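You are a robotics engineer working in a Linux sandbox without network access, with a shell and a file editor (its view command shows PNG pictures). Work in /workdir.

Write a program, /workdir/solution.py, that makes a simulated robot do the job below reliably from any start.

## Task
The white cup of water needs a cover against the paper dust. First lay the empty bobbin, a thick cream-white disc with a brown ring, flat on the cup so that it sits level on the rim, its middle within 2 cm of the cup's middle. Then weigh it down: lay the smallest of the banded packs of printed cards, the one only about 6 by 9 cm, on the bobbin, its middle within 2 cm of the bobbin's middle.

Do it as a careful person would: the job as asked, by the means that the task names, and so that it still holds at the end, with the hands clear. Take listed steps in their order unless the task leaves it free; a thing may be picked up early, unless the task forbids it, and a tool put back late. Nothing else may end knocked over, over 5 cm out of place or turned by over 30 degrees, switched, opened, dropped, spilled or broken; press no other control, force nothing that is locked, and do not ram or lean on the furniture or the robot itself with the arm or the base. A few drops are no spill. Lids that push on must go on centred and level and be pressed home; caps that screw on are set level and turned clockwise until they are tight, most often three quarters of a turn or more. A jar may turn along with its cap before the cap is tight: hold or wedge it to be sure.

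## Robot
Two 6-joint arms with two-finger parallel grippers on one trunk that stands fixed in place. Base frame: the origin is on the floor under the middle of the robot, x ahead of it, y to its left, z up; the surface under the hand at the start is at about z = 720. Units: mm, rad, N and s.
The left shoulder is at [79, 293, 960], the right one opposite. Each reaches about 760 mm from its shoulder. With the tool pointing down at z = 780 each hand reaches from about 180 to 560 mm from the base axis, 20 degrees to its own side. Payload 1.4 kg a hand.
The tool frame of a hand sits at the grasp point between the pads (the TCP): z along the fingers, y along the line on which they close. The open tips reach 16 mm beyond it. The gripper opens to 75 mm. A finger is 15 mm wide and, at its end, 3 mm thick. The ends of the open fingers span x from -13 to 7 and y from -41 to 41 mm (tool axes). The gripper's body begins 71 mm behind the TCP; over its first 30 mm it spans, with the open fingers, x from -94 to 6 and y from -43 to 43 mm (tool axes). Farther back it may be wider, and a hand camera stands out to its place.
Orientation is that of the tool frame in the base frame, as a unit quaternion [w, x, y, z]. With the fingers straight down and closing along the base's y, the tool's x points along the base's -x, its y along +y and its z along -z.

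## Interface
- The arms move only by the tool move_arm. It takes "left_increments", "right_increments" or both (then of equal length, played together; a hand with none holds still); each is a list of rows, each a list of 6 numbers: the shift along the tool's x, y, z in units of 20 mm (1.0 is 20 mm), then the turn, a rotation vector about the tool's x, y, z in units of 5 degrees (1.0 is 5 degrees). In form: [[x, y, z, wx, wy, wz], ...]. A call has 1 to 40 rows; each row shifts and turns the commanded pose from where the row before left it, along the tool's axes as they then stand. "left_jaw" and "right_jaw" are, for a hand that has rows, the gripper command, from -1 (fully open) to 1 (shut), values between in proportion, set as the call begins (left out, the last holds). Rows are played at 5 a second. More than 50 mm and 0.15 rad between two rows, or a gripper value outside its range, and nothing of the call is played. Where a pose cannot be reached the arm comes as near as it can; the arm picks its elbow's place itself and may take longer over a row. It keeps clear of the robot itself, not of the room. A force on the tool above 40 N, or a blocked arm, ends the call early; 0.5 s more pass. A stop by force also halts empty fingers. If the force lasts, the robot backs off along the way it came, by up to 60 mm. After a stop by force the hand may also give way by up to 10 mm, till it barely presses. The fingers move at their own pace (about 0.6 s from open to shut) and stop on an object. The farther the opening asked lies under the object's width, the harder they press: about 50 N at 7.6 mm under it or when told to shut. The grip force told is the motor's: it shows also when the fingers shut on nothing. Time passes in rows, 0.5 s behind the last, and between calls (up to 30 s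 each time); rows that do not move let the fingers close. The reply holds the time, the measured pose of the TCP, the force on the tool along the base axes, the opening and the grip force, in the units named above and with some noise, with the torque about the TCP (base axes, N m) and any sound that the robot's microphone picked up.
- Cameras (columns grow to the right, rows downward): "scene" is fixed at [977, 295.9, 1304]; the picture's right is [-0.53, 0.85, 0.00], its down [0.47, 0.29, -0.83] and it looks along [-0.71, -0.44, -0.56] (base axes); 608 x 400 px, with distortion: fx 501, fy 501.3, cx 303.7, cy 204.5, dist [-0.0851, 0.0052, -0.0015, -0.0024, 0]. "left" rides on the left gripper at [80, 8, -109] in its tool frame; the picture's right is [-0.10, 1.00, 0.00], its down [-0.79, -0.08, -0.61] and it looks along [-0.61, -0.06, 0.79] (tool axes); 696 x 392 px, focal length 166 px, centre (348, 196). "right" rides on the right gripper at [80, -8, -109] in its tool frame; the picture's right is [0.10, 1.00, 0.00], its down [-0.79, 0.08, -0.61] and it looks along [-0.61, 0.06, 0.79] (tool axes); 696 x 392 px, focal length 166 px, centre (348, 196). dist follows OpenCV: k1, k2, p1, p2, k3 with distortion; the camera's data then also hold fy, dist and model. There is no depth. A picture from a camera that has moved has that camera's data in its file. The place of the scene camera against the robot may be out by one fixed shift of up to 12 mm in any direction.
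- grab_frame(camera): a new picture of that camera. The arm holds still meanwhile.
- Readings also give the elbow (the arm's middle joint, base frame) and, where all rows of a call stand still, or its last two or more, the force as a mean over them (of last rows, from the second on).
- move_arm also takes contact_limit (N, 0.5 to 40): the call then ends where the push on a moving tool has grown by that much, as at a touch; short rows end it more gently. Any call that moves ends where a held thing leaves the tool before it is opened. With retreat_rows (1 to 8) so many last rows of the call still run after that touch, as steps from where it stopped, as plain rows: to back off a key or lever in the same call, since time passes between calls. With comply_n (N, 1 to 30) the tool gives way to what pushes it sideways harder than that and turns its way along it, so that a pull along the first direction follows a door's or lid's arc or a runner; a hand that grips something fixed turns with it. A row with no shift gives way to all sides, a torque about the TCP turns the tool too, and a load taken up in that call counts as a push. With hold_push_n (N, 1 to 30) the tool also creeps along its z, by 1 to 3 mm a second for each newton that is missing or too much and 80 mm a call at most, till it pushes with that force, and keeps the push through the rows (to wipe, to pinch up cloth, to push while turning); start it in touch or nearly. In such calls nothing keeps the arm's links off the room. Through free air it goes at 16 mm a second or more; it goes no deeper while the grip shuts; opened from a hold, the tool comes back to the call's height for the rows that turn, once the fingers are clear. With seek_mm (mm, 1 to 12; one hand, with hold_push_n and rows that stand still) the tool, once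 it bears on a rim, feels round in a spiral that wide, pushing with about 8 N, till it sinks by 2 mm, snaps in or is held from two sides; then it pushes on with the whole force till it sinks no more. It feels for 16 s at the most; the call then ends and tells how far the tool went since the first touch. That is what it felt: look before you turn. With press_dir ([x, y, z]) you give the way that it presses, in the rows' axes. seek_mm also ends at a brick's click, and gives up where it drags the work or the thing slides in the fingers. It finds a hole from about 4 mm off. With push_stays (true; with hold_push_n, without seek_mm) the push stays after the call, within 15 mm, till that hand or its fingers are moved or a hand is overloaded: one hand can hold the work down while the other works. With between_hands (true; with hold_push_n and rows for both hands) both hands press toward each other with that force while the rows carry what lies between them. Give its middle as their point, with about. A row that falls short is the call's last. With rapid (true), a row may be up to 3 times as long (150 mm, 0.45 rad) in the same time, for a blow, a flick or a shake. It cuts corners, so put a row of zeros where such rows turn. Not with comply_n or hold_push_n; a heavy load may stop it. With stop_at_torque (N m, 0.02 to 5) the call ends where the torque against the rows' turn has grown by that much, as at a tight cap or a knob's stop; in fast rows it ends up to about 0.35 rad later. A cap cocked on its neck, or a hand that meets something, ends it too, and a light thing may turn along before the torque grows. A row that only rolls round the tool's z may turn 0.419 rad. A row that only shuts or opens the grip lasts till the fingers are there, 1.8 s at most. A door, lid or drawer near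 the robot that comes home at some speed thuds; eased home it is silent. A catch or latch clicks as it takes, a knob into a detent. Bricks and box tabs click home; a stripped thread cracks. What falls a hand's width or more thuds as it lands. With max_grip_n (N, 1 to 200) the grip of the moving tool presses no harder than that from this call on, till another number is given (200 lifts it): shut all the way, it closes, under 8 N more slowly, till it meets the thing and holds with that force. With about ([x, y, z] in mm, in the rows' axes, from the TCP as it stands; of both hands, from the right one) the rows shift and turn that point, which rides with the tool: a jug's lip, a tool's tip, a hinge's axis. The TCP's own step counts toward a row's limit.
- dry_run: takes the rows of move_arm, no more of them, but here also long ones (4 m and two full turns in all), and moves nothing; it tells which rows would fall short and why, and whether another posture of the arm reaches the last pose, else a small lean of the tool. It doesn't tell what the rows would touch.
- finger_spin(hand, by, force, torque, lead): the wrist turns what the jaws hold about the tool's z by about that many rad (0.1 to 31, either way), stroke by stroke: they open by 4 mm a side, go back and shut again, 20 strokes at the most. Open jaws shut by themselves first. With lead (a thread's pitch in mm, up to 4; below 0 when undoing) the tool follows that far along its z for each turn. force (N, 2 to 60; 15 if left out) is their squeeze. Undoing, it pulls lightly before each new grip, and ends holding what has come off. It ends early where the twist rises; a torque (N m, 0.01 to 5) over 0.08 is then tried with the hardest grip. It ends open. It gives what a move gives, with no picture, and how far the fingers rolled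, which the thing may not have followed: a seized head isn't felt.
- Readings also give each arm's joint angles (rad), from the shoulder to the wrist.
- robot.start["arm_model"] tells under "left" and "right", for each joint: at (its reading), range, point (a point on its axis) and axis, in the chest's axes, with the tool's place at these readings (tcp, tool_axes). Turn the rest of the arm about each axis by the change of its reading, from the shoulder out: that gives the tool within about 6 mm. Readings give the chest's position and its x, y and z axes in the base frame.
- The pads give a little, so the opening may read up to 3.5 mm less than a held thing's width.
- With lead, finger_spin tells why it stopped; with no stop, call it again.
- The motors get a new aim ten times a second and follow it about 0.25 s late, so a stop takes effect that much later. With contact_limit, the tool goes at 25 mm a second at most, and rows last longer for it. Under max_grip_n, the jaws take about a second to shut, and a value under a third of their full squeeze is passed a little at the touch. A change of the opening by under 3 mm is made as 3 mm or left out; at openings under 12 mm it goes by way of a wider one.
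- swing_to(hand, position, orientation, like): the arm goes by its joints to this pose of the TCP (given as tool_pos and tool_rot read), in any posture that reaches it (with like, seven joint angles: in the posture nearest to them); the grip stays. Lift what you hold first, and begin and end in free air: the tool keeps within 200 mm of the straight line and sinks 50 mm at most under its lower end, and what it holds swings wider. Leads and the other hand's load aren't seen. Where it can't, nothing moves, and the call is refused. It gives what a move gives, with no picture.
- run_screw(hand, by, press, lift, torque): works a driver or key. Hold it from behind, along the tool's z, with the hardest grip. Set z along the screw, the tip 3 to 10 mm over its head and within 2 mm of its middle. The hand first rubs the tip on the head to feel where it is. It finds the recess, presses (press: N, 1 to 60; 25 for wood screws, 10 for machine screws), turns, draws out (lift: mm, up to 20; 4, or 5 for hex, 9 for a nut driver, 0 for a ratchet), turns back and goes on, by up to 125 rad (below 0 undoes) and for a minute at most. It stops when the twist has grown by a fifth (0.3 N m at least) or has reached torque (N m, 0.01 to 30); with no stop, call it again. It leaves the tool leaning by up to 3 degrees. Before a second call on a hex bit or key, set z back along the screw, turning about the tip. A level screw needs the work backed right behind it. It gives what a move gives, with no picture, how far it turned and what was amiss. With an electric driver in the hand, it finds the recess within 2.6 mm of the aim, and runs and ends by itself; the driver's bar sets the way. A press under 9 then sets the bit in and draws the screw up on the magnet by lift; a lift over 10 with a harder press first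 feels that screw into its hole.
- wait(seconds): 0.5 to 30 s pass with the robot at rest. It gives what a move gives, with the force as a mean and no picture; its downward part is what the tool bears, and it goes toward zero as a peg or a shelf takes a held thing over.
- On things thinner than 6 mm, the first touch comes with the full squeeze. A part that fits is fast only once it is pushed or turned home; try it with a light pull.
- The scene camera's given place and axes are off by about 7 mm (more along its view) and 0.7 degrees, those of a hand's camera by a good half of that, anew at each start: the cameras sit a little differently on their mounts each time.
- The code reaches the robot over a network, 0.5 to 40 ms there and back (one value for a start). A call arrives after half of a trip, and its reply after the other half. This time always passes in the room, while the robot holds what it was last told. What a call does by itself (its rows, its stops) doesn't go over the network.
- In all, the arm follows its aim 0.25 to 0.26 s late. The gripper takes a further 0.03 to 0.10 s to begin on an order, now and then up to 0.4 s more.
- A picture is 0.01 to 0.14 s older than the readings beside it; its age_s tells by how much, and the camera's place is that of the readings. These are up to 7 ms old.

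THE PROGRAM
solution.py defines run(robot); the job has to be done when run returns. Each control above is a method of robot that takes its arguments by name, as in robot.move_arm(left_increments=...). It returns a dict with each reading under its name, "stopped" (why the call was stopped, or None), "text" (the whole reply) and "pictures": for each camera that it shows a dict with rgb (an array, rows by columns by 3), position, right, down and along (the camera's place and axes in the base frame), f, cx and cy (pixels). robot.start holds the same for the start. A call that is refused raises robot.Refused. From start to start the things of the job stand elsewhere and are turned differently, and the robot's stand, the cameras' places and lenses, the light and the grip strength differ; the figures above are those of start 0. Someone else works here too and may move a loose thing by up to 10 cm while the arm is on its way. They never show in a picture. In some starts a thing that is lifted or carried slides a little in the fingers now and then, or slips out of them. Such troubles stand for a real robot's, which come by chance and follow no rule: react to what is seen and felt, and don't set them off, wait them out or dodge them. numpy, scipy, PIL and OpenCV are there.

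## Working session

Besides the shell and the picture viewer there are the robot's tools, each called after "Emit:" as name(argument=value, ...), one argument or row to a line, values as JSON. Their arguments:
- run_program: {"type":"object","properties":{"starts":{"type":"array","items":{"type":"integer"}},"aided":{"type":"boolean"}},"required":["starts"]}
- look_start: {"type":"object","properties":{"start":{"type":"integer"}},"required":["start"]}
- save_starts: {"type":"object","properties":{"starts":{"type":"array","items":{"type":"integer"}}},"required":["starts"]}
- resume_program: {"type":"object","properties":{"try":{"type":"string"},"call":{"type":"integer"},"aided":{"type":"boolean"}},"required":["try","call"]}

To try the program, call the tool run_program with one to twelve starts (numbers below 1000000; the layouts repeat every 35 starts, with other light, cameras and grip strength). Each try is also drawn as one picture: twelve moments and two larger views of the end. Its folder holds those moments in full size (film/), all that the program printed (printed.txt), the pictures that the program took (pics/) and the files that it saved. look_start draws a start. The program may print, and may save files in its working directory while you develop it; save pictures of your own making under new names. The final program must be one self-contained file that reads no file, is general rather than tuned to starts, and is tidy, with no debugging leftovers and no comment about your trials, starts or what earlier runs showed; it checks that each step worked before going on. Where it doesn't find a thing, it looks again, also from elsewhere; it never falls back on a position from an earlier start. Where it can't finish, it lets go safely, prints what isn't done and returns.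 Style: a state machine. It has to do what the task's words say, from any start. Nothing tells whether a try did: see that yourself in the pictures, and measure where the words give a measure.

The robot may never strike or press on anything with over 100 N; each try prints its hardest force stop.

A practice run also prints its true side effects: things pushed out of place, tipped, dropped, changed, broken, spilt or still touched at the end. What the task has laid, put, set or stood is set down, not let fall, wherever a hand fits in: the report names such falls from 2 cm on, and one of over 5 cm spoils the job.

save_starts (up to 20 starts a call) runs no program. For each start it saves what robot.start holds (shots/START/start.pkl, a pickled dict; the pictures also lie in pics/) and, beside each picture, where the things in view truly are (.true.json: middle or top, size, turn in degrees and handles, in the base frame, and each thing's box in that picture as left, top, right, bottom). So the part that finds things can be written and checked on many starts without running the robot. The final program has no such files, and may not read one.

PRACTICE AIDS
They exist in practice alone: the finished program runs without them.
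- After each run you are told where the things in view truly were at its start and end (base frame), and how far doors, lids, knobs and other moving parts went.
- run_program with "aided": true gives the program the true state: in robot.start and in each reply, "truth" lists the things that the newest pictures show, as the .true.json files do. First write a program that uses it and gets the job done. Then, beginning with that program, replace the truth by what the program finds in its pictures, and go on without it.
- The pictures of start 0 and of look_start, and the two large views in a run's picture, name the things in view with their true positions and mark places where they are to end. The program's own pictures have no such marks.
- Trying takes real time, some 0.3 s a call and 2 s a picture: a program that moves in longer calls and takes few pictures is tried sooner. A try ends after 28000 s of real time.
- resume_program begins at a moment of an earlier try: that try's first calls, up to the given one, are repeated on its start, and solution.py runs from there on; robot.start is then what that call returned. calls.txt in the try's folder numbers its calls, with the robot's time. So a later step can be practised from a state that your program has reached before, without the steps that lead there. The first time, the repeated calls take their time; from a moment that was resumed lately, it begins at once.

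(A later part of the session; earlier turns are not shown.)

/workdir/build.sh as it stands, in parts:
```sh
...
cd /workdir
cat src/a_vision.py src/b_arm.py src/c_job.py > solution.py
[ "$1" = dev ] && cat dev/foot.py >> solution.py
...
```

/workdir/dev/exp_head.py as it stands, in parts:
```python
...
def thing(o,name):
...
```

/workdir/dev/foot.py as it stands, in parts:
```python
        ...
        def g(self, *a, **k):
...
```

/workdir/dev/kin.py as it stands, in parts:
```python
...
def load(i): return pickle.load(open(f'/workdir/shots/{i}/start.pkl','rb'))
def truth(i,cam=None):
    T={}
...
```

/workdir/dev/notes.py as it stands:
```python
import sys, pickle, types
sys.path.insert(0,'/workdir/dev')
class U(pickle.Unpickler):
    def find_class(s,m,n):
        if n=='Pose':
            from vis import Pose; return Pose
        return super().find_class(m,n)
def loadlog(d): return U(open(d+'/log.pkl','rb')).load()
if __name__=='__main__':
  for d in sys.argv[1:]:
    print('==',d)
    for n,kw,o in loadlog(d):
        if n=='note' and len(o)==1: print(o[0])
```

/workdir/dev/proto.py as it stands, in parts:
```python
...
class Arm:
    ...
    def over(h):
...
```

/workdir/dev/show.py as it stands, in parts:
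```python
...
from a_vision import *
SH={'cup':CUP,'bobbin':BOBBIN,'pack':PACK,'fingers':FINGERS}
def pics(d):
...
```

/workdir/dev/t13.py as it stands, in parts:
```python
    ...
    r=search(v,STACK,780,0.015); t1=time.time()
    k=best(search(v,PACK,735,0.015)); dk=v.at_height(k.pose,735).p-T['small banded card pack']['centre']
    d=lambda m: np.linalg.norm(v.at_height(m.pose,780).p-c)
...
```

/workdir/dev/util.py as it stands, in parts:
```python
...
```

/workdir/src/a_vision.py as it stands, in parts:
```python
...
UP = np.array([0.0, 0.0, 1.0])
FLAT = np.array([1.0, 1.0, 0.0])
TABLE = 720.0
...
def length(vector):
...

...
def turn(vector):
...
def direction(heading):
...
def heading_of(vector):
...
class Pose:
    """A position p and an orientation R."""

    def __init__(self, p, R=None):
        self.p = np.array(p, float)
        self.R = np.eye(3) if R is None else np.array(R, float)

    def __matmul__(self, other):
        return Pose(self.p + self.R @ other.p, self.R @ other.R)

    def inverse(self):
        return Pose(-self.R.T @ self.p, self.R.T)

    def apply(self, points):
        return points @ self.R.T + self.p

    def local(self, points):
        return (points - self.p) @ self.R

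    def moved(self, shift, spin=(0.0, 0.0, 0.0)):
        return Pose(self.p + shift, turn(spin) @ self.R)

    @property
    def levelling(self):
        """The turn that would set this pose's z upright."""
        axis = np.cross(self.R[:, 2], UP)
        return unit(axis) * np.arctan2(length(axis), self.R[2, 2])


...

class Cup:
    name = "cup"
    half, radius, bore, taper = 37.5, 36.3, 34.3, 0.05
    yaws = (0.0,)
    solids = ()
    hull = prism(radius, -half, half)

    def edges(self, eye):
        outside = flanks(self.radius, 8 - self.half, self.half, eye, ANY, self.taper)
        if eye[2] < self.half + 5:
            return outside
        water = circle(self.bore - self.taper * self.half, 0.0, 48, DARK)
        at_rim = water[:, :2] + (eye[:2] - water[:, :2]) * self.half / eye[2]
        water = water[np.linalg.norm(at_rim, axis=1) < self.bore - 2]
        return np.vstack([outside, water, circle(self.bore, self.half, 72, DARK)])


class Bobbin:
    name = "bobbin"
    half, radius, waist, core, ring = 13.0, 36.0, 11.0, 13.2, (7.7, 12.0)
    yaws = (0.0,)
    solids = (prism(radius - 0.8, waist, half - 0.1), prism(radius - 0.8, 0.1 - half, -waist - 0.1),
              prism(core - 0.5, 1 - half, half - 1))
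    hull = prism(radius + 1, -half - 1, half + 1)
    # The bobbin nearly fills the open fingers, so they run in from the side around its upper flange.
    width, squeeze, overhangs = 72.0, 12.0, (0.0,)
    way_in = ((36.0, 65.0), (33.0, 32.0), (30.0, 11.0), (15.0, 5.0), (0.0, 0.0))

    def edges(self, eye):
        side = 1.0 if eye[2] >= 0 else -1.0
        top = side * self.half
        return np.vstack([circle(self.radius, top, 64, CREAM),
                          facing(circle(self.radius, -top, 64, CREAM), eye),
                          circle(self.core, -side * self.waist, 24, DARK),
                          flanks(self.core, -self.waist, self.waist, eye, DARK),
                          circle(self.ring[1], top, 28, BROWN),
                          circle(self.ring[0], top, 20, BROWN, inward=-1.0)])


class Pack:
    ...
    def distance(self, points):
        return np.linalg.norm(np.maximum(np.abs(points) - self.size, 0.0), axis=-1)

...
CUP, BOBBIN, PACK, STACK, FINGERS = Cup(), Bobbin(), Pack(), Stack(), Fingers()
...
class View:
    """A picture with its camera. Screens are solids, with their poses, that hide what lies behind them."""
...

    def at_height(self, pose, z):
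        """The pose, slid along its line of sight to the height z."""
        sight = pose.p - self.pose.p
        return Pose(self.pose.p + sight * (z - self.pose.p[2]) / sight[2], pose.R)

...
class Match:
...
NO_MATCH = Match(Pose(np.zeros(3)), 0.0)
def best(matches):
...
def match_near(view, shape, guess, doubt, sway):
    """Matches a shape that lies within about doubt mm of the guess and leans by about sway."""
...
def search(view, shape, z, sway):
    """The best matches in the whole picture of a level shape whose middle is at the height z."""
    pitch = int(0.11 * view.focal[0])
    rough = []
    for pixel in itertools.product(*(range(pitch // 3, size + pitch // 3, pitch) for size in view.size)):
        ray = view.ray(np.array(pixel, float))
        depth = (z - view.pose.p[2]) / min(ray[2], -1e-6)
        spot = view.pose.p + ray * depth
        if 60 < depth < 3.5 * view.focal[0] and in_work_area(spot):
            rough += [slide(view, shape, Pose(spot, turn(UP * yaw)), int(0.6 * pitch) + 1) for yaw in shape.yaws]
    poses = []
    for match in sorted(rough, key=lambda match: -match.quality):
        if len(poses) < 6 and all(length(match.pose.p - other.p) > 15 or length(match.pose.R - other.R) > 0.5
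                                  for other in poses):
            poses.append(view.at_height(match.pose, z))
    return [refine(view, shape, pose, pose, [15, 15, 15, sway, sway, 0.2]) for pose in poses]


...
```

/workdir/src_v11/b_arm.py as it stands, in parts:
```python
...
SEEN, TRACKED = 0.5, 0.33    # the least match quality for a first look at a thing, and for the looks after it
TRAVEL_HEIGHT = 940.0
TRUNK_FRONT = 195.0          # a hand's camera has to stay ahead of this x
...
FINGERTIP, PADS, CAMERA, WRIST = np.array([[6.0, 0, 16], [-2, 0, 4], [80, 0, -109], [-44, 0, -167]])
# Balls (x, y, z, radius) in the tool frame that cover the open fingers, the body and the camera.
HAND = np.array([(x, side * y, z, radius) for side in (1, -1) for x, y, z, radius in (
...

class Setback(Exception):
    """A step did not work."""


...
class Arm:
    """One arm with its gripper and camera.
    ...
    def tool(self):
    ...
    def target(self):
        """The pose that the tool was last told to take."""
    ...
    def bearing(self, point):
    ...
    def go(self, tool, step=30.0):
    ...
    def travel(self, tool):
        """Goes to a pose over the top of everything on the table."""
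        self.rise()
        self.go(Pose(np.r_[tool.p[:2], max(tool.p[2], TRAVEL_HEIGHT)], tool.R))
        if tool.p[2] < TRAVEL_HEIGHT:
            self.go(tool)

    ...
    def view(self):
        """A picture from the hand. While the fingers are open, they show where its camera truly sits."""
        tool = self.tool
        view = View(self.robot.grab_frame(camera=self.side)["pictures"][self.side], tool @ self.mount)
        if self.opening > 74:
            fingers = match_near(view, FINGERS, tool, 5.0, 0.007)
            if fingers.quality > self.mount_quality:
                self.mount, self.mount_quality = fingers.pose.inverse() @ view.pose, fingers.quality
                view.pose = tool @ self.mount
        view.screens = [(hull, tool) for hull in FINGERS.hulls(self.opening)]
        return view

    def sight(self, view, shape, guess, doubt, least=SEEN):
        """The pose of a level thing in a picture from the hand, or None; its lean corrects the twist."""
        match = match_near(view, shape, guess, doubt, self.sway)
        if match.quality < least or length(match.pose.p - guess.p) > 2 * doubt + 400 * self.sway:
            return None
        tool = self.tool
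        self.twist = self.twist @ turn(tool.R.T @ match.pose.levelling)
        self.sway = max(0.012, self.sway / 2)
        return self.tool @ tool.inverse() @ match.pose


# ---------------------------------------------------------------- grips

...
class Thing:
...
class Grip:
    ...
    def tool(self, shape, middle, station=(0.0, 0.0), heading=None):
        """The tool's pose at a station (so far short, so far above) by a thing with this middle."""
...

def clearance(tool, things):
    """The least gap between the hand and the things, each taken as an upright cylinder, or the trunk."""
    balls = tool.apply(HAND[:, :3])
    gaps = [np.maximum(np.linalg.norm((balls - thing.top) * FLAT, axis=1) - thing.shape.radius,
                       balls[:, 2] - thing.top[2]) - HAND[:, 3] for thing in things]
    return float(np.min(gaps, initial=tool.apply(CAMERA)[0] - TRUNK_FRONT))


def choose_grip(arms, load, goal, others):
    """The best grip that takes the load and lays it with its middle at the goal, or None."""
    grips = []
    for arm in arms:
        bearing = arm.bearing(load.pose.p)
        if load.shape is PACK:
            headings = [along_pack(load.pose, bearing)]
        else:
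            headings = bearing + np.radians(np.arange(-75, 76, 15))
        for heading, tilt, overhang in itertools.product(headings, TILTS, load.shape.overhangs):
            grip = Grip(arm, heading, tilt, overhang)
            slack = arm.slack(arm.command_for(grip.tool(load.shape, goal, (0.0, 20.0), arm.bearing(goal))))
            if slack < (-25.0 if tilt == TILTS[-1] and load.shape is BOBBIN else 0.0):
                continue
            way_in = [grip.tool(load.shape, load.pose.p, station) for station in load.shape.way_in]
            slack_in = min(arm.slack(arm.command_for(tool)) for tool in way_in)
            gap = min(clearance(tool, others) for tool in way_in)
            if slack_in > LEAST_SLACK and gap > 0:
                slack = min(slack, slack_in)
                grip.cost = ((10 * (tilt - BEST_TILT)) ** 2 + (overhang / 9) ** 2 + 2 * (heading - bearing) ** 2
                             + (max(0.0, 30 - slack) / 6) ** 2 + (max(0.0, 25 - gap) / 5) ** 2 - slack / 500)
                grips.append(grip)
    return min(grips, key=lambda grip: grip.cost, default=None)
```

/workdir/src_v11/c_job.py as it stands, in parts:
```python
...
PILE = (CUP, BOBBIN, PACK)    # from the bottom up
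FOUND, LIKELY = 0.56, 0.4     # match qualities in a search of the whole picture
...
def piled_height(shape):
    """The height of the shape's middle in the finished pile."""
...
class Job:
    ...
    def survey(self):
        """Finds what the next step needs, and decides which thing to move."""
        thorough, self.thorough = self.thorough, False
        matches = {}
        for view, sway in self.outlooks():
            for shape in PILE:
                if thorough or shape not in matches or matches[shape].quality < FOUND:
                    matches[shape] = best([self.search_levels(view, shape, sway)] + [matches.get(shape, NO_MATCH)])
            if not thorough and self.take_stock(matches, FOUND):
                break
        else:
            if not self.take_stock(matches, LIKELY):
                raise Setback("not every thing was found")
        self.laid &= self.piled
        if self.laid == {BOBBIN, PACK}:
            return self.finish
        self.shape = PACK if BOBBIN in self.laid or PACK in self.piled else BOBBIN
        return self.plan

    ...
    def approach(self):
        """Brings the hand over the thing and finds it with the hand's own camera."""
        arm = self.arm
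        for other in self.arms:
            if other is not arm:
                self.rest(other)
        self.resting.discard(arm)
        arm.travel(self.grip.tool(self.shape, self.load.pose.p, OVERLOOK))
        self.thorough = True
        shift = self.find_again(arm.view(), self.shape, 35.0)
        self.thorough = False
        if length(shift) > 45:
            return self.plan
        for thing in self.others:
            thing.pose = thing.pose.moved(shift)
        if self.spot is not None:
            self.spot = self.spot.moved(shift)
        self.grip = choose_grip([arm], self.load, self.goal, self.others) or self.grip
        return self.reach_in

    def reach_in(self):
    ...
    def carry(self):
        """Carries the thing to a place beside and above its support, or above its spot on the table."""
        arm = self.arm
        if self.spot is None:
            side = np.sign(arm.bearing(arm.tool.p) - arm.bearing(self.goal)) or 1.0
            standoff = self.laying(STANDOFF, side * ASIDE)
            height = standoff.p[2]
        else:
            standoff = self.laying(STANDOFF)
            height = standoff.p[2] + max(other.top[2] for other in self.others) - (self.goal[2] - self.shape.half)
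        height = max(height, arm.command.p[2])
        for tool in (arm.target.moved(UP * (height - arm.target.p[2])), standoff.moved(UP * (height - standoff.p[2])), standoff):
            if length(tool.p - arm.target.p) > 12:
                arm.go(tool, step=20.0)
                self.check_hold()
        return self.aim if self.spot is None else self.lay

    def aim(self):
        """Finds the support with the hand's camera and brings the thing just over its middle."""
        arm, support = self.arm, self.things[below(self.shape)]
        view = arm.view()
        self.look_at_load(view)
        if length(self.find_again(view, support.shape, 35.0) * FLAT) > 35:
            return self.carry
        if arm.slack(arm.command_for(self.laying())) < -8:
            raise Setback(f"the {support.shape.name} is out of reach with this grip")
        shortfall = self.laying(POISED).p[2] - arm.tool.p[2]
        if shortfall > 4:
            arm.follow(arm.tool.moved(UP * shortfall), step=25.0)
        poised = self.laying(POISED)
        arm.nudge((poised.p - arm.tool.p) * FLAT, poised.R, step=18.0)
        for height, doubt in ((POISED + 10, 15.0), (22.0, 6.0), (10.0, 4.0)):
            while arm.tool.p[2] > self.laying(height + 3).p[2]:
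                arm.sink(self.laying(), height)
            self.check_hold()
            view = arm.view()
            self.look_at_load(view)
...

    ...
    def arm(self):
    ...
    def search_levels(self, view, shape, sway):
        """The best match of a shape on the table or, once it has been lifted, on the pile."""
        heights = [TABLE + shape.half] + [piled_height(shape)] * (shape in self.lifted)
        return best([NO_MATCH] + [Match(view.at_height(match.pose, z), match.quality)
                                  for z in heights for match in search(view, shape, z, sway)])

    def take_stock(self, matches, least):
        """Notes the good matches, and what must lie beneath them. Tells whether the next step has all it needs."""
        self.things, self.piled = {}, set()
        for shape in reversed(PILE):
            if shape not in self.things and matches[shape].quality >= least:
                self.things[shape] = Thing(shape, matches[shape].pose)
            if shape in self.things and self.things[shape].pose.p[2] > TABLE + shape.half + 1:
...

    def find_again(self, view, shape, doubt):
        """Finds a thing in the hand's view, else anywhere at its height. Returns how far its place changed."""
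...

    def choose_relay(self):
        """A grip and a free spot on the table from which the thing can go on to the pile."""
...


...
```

View /workdir/view/m.png

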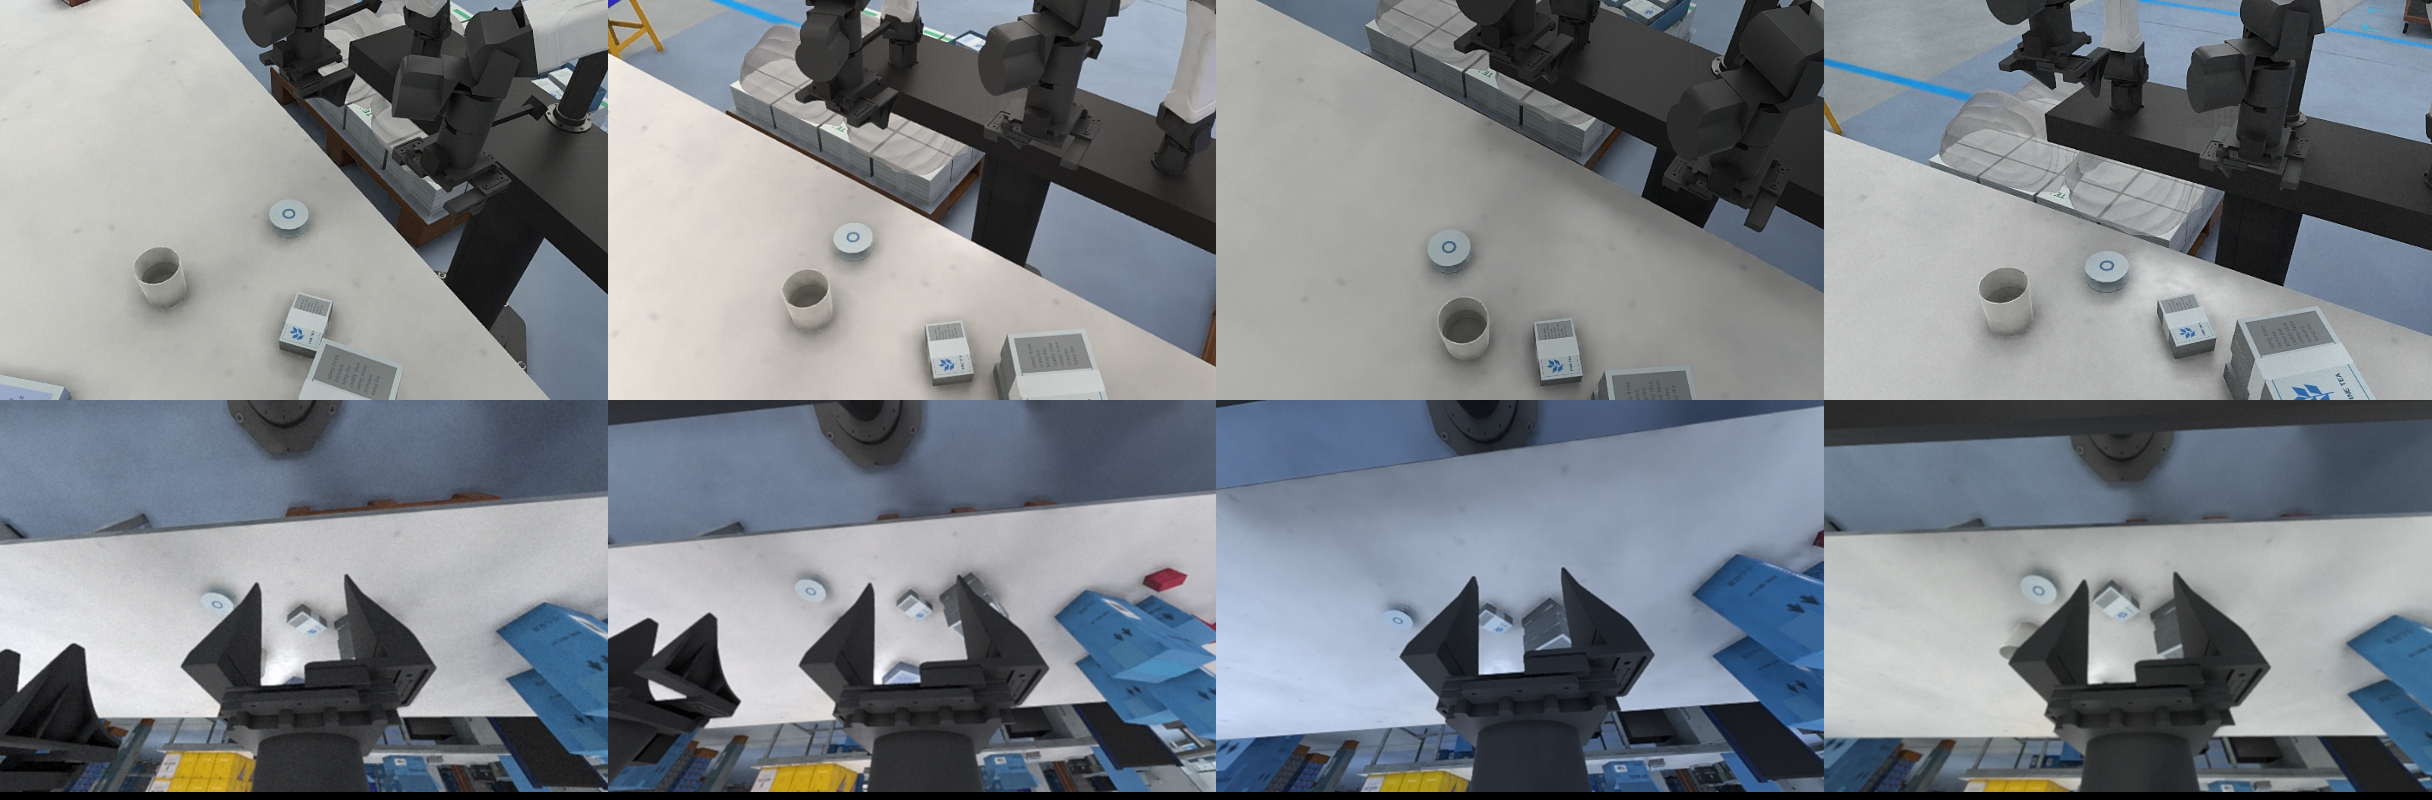

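```bash
cd /workdir/dev; cat > t14.py <<'E'
import sys; sys.path.insert(0,'/workdir/src')
from util import *
from a_vision import *
from kin import load, truth
import time
def yaw(p): return np.degrees(heading_of(p.R[:,0]))
STACK.yaws=tuple(np.arange(12)*np.pi/12) if len(sys.argv)>2 else STACK.yaws
O=pickle.load(open('/workdir/view/over.pkl','rb'))
for o in O[int(sys.argv[1])::2]:
    i=int(o['run'].split('start')[1]); T=truth(i); c=np.array(T['banded card pack825']['centre'])-[1,0,45]
    v=View(o['pic'],Pose(*o['cam'])); v.screens=[(s,Pose(a,b)) for s,a,b in o['screens']]
    if o['q']<0.5 or 'small' not in o['truth']: continue
    P=Pose(*o['pose']); fix=Pose(P.p,turn(P.levelling))@Pose(-P.p); v.pose=fix@v.pose; v.screens=[(s,fix@p) for s,p in v.screens]
    v.screens.append((PACK.hull,fix@P))
    dk=P.p-o['truth']['small']['centre']; t0=time.time()
    r=search(v,STACK,P.p[2]+45,0.02); t1=time.time()
    r=[match_near(v,STACK,m.pose,25,0.02) for m in r]; t2=time.time()
    d=lambda m: np.linalg.norm(m.pose.p-c-dk)
    good=[m for m in r if d(m)<25]; bad=[m for m in r if d(m)>=25]; g=best(good) if good else None
    b=best(bad+[NO_MATCH])
    print(i,(f'{g.quality:.2f} rel {(g.pose.p-c-dk)} yaw {yaw(g.pose):.0f}' if g else 'MISS').ljust(46)+f' bad {b.quality:.2f}',b.pose.p-c-dk if b.quality else '','%.0f'%yaw(b.pose),'%.1fs %.1fs'%(t1-t0,t2-t1))
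E
python3 t14.py 0 > /tmp/a.txt & python3 t14.py 1 > /tmp/b.txt; wait; cat /tmp/a.txt /tmp/b.txt
python3 - <<'E'
import glob,re,numpy as np
from notes import loadlog
from kin import truth
for d in sorted(glob.glob('../runs/0*')):
    try: L=loadlog(d)
    except Exception: continue
    i=int(d.split('start')[1]); T=truth(i); c=np.array(T['banded card pack825']['centre'])[:2]
    first={}; seen={}
    for n,kw,o in L:
        if n=='grab_frame':
            for t in o.get('truth',[]):
                if t['name'][:5] in('small','empty','wetti') or t['name'].startswith('banded'):
                    k=t['name'][:5]+(str(int(t['centre'][2])) if t['name'].startswith('banded') else '')
                    p=np.array(t['centre']); 
                    if abs(p[1])>600: continue
                    first.setdefault(k,p)
                    if k in seen: continue
                    if p[2]>first[k][2]+3: seen[k]=1; continue
                    if np.linalg.norm(p-first[k])>25: 
                        seen[k]=1; print(d[8:],k,'moved',(p-first[k])[:2],'%.0f'%np.linalg.norm(p-first[k]),'yaw',t['yaw'],'dist to stack %.0f -> %.0f'%(np.linalg.norm(first[k][:2]-c),np.linalg.norm(p[:2]-c)))
E
```

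```text
10 0.68 rel [-8.  -1.5  0.5] yaw -137             bad 0.42 [614.4 -39.3  -0.6] 47 14.9s 0.4s
13 0.62 rel [-10.5  -2.    0.9] yaw -137          bad 0.41 [31.2 60.5 -8.1] 40 13.6s 0.6s
15 0.55 rel [-12.2 -19.2  -2.5] yaw 52            bad 0.51 [46.9 62.6 -5.2] -141 15.4s 0.7s
26 0.59 rel [-13.5 -18.1   6.3] yaw -136          bad 0.46 [ 45.3  54.1 -22.4] -133 19.7s 0.5s
3 0.66 rel [-2.9 -1.8  1.6] yaw -139             bad 0.57 [180.7 316.3  15.1] 41 17.8s 0.5s
30 0.57 rel [-0.6 -0.4  0.4] yaw -139             bad 0.47 [28.8 54.4 -9.4] -145 13.4s 0.6s
7 0.64 rel [-12.1  -2.3  -1.1] yaw -135          bad 0.35 [482.   26.3  17.2] 5 18.5s 0.5s
13 0.61 rel [-10.9  -1.8   1.9] yaw -136          bad 0.47 [28.4 51.1 -9.8] 40 13.4s 0.6s
17 0.68 rel [-7.1 -1.2  0.4] yaw -137             bad 0.40 [361.4   5.5   9.6] 24 18.2s 0.5s
21 0.59 rel [-1.7 -1.4 -1. ] yaw -139             bad 0.43 [13.9 19.5 -8.2] -141 18.2s 0.6s
25 0.60 rel [-1.2 -0.8  1.8] yaw -138             bad 0.44 [ -1.2 170.3  29.1] 81 16.5s 0.6s
28 0.68 rel [ 7.6 -1.   0.6] yaw -142             bad 0.36 [ 11.4  25.3 -18.3] 130 15.0s 0.6s
28 0.67 rel [ 6.8 -0.5  0.4] yaw -142             bad 0.50 [ 35.3 442.   15.3] 32 14.8s 0.6s
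31 0.68 rel [ 6.7 -0.8  0.6] yaw 39               bad 0.49 [121. 145.  -5.] 140 18.3s 0.5s
34 0.65 rel [-3.2 -2.   1.1] yaw -140             bad 0.33 [ 86.6 107.4 -30. ] 57 17.4s 0.5s
13 0.62 rel [-9.8 -1.8  0.7] yaw -137             bad 0.39 [ 51.3  84.2 -12.7] 39 13.8s 0.6s
13 0.63 rel [-10.7  -2.6   3.3] yaw -137          bad 0.45 [26.2 50.9 -8.7] -141 12.9s 0.6s
15 0.58 rel [-3.4 -1.1  0.5] yaw -139             bad 0.46 [-16.8 -27.2  -4.2] 57 15.3s 0.7s
3 0.65 rel [-4.6 -1.5  1.1] yaw -138             bad 0.55 [179.8 315.2  12.4] 40 18.8s 0.6s
3 0.65 rel [-4.4 -1.6  0.8] yaw -138             bad 0.53 [189.8 349.6  -0.8] 41 18.3s 0.6s
5 0.60 rel [-2.4 -0.7 -0. ] yaw -140             bad 0.39 [16.6 67.6 -9. ] 34 14.4s 0.7s
11 0.68 rel [-8.4 -3.2  1.8] yaw -136             bad 0.40 [-12.4  18.8 -18.3] 132 19.2s 0.5s
15 0.56 rel [-3.1 -1.   0.3] yaw -138             bad 0.52 [46.9 64.7 -5.3] -142 14.6s 0.7s
2 0.56 rel [-4.  -1.7  1.4] yaw -138             bad 0.00  0 17.7s 0.7s
25 0.63 rel [ 0.4 -0.9 -0.6] yaw -141             bad 0.40 [ 38.8  45.3 -21.6] -142 17.0s 0.6s
27 0.67 rel [-1.1 -0.6  0.4] yaw -139             bad 0.44 [441.5  11.2  36.5] 20 18.6s 0.6s
28 0.66 rel [ 6.9 -0.1 -0.5] yaw -142             bad 0.45 [-120.   347.4    6.3] -92 15.2s 0.6s
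31 MISS                                           bad 0.56 [119.5 344.3  -1.2] 37 18.6s 0.4s
34 0.65 rel [-4.2 -1.5  0.7] yaw 42               bad 0.42 [ 25.4  47.4 -15. ] -142 17.4s 0.6s
4 MISS                                           bad 0.43 [ 42.5 190.3   2.2] 57 17.8s 0.4sTraceback (most recent call last):
  File "<stdin>", line 9, in <module>
ValueError: too many values to unpack (expected 3)
```

```bash
cd /workdir; python3 - <<'E'
s=open('src/a_vision.py').read()
s=s.replace('''class Cup:
    name = "cup"
''','''class Round:
    """A thing that stands upright and looks alike from all sides."""

    yaws = (0.0,)

    def distance(self, points):
        beyond = np.c_[np.linalg.norm(points[:, :2], axis=1) - self.radius, np.abs(points[:, 2]) - self.half]
        return np.linalg.norm(np.maximum(beyond, 0.0), axis=1)


class Cup(Round):
    name = "cup"
''')
s=s.replace('''36.3, 34.3, 0.05
    yaws = (0.0,)
''','''36.3, 34.3, 0.05
''')
s=s.replace('''class Bobbin:''','''class Bobbin(Round):''')
s=s.replace('''(7.7, 12.0)
    yaws = (0.0,)
''','''(7.7, 12.0)
''')
s=s.replace("self.size, 0.0), axis=-1)","self.size, 0.0), axis=1)")
open('src/a_vision.py','w').write(s)

s=open('src/b_arm.py').read()
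old=s[s.index('# Balls (x, y, z, radius)'):s.index('class Setback')]
new='''# Balls (x, y, z, radius) in the tool frame that cover the open fingers, their base plates, the body and the camera.
HAND = np.array([(x, side * y, z, radius) for side in (1, -1) for x, y, z, radius in (
    (-3, 36, 8, 9), (-8, 38, -14, 14), (-15, 42, -42, 20),
    (-6, 54, -64, 13), (-32, 54, -64, 13), (-57, 54, -64, 13), (-82, 54, -66, 13), (-82, 33, -70, 13),
    (-82, 11, -75, 13), (-20, 22, -90, 28), (-70, 22, -90, 28), (45, 0, -115, 26), (80, 8, -112, 20))])


'''
s=s.replace(old,new)
old=s[s.index('def clearance'):s.index('def choose_grip')]
new='''def clearance(tool, things):
    """The least gap between the hand and the things or the trunk."""
    balls = tool.apply(HAND[:, :3])
    gaps = [thing.shape.distance(thing.pose.local(balls)) - HAND[:, 3] for thing in things]
    return float(np.min(gaps, initial=tool.apply(CAMERA)[0] - TRUNK_FRONT))


'''
s=s.replace(old,new)
old=s[s.index('        tool = self.tool\n        self.twist = self.twist @ turn(tool.R.T'):s.index('# ---------------------------------------------------------------- grips')]
new='''        tool = self.tool
        self.twist = self.twist @ turn(tool.R.T @ match.pose.levelling)
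        self.sway = max(0.012, self.sway / 2)
        correction = self.tool @ tool.inverse()
        view.pose = correction @ view.pose
        view.screens = [(solid, correction @ place) for solid, place in view.screens]
        return correction @ match.pose


'''
s=s.replace(old,new)
s=s.replace('''its lean corrects the twist."""''','''its lean corrects twist and view."""''')
open('src/b_arm.py','w').write(s)
E
cd dev; cat > t8.py <<'E'
import sys, types
from util import *
from kin import load, truth
exec(open('/workdir/src/a_vision.py').read()+open('/workdir/src/b_arm.py').read())
for i in range(35):
    s=load(i); T=truth(i); rob=types.SimpleNamespace(start=s); arms=[Arm(rob,'right'),Arm(rob,'left')]
    b,c,k=[Thing(sh,Pose(T[n]['centre'],turn(UP*np.radians(T[n]['yaw'])))) for sh,n in ((BOBBIN,'empty bobbin'),(CUP,'wetting cup'),(PACK,'small banded card pack'))]
    st=Thing(STACK,Pose(np.array(T['banded card pack825']['centre'])-[0,0,45],turn(UP*np.radians(-142))))
    b2=Thing(BOBBIN,Pose(c.top+UP*13))
    def d(g): return 'NONE' if g is None else f'{g.arm.side:5s} h{np.degrees(g.heading):4.0f} t{np.degrees(g.tilt):4.1f} o{g.overhang:2.0f} c{g.cost:5.1f}'
    def gap(g,th,o): return min(clearance(g.tool(th.shape,th.pose.p,s),o) for s in th.shape.way_in)
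    def gapl(g,th,goal): return clearance(g.tool(th.shape,goal,heading=g.arm.bearing(goal)),[st])
    g1=choose_grip(arms,b,b2.pose.p,[c,k,st]); g0=choose_grip(arms,k,b2.top+UP*15,[c,b2]); g2=choose_grip(arms,k,b2.top+UP*15,[c,b2,st])
    n=m=0
    for a in range(12):
        k2=Thing(PACK,k.pose.moved(direction(a*np.pi/6)*80))
        if length((k2.pose.p-st.pose.p)*FLAT)<147 or length((k2.pose.p-c.pose.p)*FLAT)<105: continue
        m+=1; n+= choose_grip(arms,k2,b2.top+UP*15,[c,b2,st]) is None
    print(i,d(g1),'lay %.0f'%gapl(g1,b,b2.pose.p),'|',d(g0),'gap %.0f'%gap(g0,k,[st]),'->',d(g2),g2 and 'gap %.0f'%gap(g2,k,[st]),g2 and 'lay %.0f'%gapl(g2,k,b2.top+UP*15),'| infeasible',n,m)
E
time python3 t8.py
```

```text
0 right h  26 t39.0 o 0 c  1.4 lay 268 | right h  42 t40.5 o 4 c  1.9 gap 20 -> right h  42 t40.5 o 4 c  2.9 gap 20 lay 272 | infeasible 0 8
1 right h  18 t33.0 o 0 c -0.1 lay 232 | right h  42 t33.0 o 4 c  0.1 gap -10 -> right h  42 t45.0 o14 c  7.8 gap 19 lay 227 | infeasible 0 7
2 right h  36 t37.5 o 0 c  0.8 lay 305 | right h  42 t48.0 o14 c  9.5 gap 39 -> right h  42 t48.0 o14 c  9.5 gap 39 lay 292 | infeasible 0 8
3 right h  71 t37.5 o 0 c  1.9 lay 268 | right h  42 t37.5 o 4 c  1.2 gap 24 -> right h  42 t37.5 o 4 c  1.2 gap 24 lay 269 | infeasible 0 8
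4 right h  30 t33.0 o 0 c -0.2 lay 238 | right h  42 t33.0 o 4 c  0.0 gap 31 -> right h  42 t33.0 o 4 c  0.0 gap 31 lay 243 | infeasible 0 8
5 right h  29 t55.5 o 0 c 18.5 lay 276 | right h  42 t55.5 o14 c 17.8 gap 70 -> right h  42 t55.5 o14 c 17.8 gap 70 lay 275 | infeasible 2 9
6 right h  25 t33.0 o 0 c -0.2 lay 253 | right h  42 t33.0 o 4 c  0.1 gap 75 -> right h  42 t33.0 o 4 c  0.1 gap 75 lay 249 | infeasible 0 9
7 left  h -40 t33.0 o 0 c -0.1 lay 129 | left  h  42 t33.0 o 4 c  2.1 gap 27 -> left  h  42 t33.0 o 4 c  2.1 gap 27 lay 134 | infeasible 0 5
8 right h  31 t34.5 o 0 c  0.1 lay 297 | right h  42 t42.0 o 4 c  2.7 gap 27 -> right h  42 t42.0 o 4 c  2.7 gap 27 lay 299 | infeasible 0 8
9 right h  10 t33.0 o 0 c -0.1 lay 188 | right h  42 t33.0 o 4 c  0.2 gap 21 -> right h  42 t34.5 o 4 c  0.8 gap 22 lay 193 | infeasible 0 6
10 left  h -59 t33.0 o 0 c -0.2 lay 93 | right h  42 t33.0 o 4 c -0.1 gap 5 -> right h  42 t42.0 o14 c  5.4 gap 20 lay 100 | infeasible 0 4
11 right h  16 t33.0 o 0 c -0.3 lay 165 | right h  42 t33.0 o 4 c  0.8 gap 42 -> right h  42 t33.0 o 4 c  0.8 gap 42 lay 171 | infeasible 2 5
12 right h  37 t33.0 o 0 c  0.5 lay 290 | right h  42 t33.0 o 4 c  0.2 gap 5 -> right h  42 t42.0 o14 c  5.7 gap 20 lay 286 | infeasible 0 7
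13 right h  29 t54.0 o 0 c 13.4 lay 283 | right h  42 t51.0 o14 c 12.7 gap 34 -> right h  42 t51.0 o14 c 12.7 gap 34 lay 285 | infeasible 0 7
14 right h  48 t33.0 o 0 c  0.0 lay 235 | right h  42 t33.0 o 4 c  0.1 gap 12 -> right h  42 t39.0 o 4 c  1.4 gap 22 lay 238 | infeasible 0 8
15 right h  20 t55.5 o 0 c 20.4 lay 217 | right h  42 t55.5 o14 c 18.1 gap 67 -> right h  42 t55.5 o14 c 18.1 gap 67 lay 220 | infeasible 0 8
16 right h  33 t33.0 o 0 c  0.4 lay 268 | right h  42 t33.0 o 4 c  0.2 gap 34 -> right h  42 t33.0 o 4 c  0.2 gap 34 lay 264 | infeasible 0 8
17 left  h -40 t33.0 o 0 c -0.1 lay 149 | left  h  42 t33.0 o 4 c  1.4 gap 10 -> left  h  42 t40.5 o 4 c  3.4 gap 22 lay 148 | infeasible 0 8
18 right h  21 t33.0 o 0 c -0.1 lay 272 | right h  42 t34.5 o 4 c  0.4 gap 36 -> right h  42 t34.5 o 4 c  0.4 gap 36 lay 275 | infeasible 0 8
19 right h  28 t33.0 o 0 c -0.1 lay 280 | right h  42 t34.5 o 4 c  0.2 gap 11 -> right h  42 t40.5 o14 c  5.2 gap 20 lay 281 | infeasible 0 7
20 right h  23 t33.0 o 0 c -0.1 lay 248 | right h  42 t45.0 o 4 c  4.7 gap 15 -> right h  42 t43.5 o14 c  6.1 gap 22 lay 255 | infeasible 0 7
21 right h   7 t34.5 o 0 c  0.0 lay 148 | right h  42 t34.5 o 4 c  0.3 gap 29 -> right h  42 t34.5 o 4 c  0.3 gap 29 lay 154 | infeasible 0 5
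22 right h  22 t33.0 o 0 c -0.3 lay 211 | right h  42 t33.0 o 4 c -0.1 gap 47 -> right h  42 t33.0 o 4 c -0.1 gap 47 lay 207 | infeasible 0 9
23 right h  20 t42.0 o 0 c  2.4 lay 176 | right h  42 t42.0 o 4 c  2.7 gap 36 -> right h  42 t42.0 o 4 c  2.7 gap 36 lay 182 | infeasible 0 8
24 right h  17 t33.0 o 0 c -0.2 lay 248 | right h  42 t33.0 o 4 c  0.1 gap 10 -> right h  42 t42.0 o14 c  6.0 gap 19 lay 230 | infeasible 0 7
25 right h  40 t33.0 o 0 c  0.2 lay 128 | right h  42 t33.0 o 4 c  4.5 gap -10 -> right h  42 t40.5 o14 c 10.4 gap 12 lay 115 | infeasible 0 3
26 right h  -2 t33.0 o 0 c -0.1 lay 251 | right h  42 t33.0 o 4 c  0.3 gap 45 -> right h  42 t33.0 o 4 c  0.3 gap 45 lay 254 | infeasible 0 8
27 left  h -24 t33.0 o 0 c -0.1 lay 152 | left  h  42 t33.0 o 4 c  1.2 gap 29 -> left  h  42 t33.0 o 4 c  1.2 gap 29 lay 157 | infeasible 0 5
28 left  h -75 t33.0 o 0 c -0.0 lay 113 | right h  42 t33.0 o 4 c -0.1 gap 3 -> right h  42 t46.5 o14 c 10.2 gap 17 lay 92 | infeasible 1 5
29 right h  10 t33.0 o 0 c -0.1 lay 255 | right h  42 t33.0 o 4 c  0.1 gap 11 -> right h  42 t40.5 o 4 c  2.5 gap 21 lay 258 | infeasible 0 8
30 right h  20 t43.5 o 0 c  4.0 lay 275 | right h  42 t55.5 o24 c 23.5 gap 54 -> right h  42 t55.5 o24 c 23.5 gap 54 lay 283 | infeasible 3 8
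31 left  h -50 t33.0 o 0 c -0.1 lay 134 | left  h  42 t33.0 o 4 c  1.9 gap 10 -> right h  42 t43.5 o 4 c  4.4 gap 22 lay 194 | infeasible 0 6
32 right h  19 t33.0 o 0 c -0.3 lay 202 | right h  42 t33.0 o 4 c  0.1 gap 41 -> right h  42 t33.0 o 4 c  0.1 gap 41 lay 198 | infeasible 0 8
33 right h  47 t33.0 o 0 c -0.1 lay 203 | right h  42 t33.0 o 4 c  0.1 gap 16 -> right h  42 t37.5 o 4 c  0.7 gap 24 lay 197 | infeasible 0 8
34 right h  35 t37.5 o 0 c  0.6 lay 105 | right h  42 t40.5 o 4 c  3.0 gap 12 -> right h  42 t43.5 o14 c  8.3 gap 17 lay 108 | infeasible 0 4
real	0m14.921s
user	0m14.892s
sys	0m0.092s
```

```bash
cd /workdir; python3 - <<'E'
s=open('src/c_job.py').read()
def rep(a,b):
    global s
    assert s.count(a)==1,(s.count(a),a)
    s=s.replace(a,b)
rep('''            for shape in PILE:
                if thorough or''','''            for shape in PILE + (STACK,):
                if thorough or''')
rep('''        self.thorough = True
        shift = self.find_again(arm.view(), self.shape, 35.0)
''','''        view = arm.view()
        self.thorough = True
        shift = self.find_again(view, self.shape, 35.0)
''')
rep('''            self.spot = self.spot.moved(shift)
''','''            self.spot = self.spot.moved(shift)
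        if self.shape is PACK:
            self.look_for_stack(view)
''')
rep('''        heights = [TABLE + shape.half] + [piled_height(shape)] * (shape in self.lifted)
''','''        heights = [TABLE + shape.half] + ([piled_height(shape)] if shape in self.lifted else [])
''')
rep('''        self.things, self.piled = {}, set()
''','''        self.things, self.piled = {}, set()
        if matches[STACK].quality >= FOUND:
            self.things[STACK] = Thing(STACK, matches[STACK].pose)
''')
rep('''    def choose_relay(self):''','''    def look_for_stack(self, view):
        """Measures with the hand's camera where the stack stands, since it may be close beside the pack."""
        view.screens.append((self.shape.hull, self.load.pose))
        if STACK in self.things:
            guesses = [self.things[STACK].pose]
        else:
            guesses = [match.pose for match in search(view, STACK, TABLE + STACK.half, self.arm.sway)]
        match = best([NO_MATCH] + [match_near(view, STACK, guess, 30.0, self.arm.sway) for guess in guesses])
        if match.quality >= SEEN:
            self.things[STACK] = Thing(STACK, match.pose)

    def choose_relay(self):''')
rep('''        for tool in (arm.target.moved(UP * (height - arm.target.p[2])), standoff.moved(UP * (height - standoff.p[2])), standoff):
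''','''        for tool in (arm.target.at_height(height), standoff.at_height(height), standoff):
''')
open('src/c_job.py','w').write(s)
s=open('src/a_vision.py').read()
rep('''    @property
    def levelling(self):''','''    def at_height(self, z):
        return Pose(np.r_[self.p[:2], z], self.R)

    @property
    def levelling(self):''')
rep('''    def at_height(self, pose, z):
        """The pose, slid''','''    def slid_to(self, pose, z):
        """The pose, slid''')
rep("poses.append(view.at_height(match.pose, z))","poses.append(view.slid_to(match.pose, z))")
open('src/a_vision.py','w').write(s)
s=open('src/c_job.py').read()
rep("Match(view.at_height(match.pose, z), match.quality)","Match(view.slid_to(match.pose, z), match.quality)")
open('src/c_job.py','w').write(s)
s=open('src/b_arm.py').read()
rep("self.go(Pose(np.r_[tool.p[:2], max(tool.p[2], TRAVEL_HEIGHT)], tool.R))","self.go(tool.at_height(max(tool.p[2], TRAVEL_HEIGHT)))")
open('src/b_arm.py','w').write(s)
E
sed -i 's/v\.at_height(/v.slid_to(/g' dev/t7.py dev/t13.py; sed -i "s/'pack':PACK,/'pack':PACK,'stack':STACK,/" dev/show.py
grep -n "radius" src/*.py | grep -v "^src/a_vision" ; ./build.sh dev
```

```text
src/b_arm.py:12:# Balls (x, y, z, radius) in the tool frame that cover the open fingers, their base plates, the body and the camera.
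src/b_arm.py:13:HAND = np.array([(x, side * y, z, radius) for side in (1, -1) for x, y, z, radius in (
src/c_job.py:217:        rest = self.laying(BOBBIN.radius * np.sin(lean))
1279 solution.py
```

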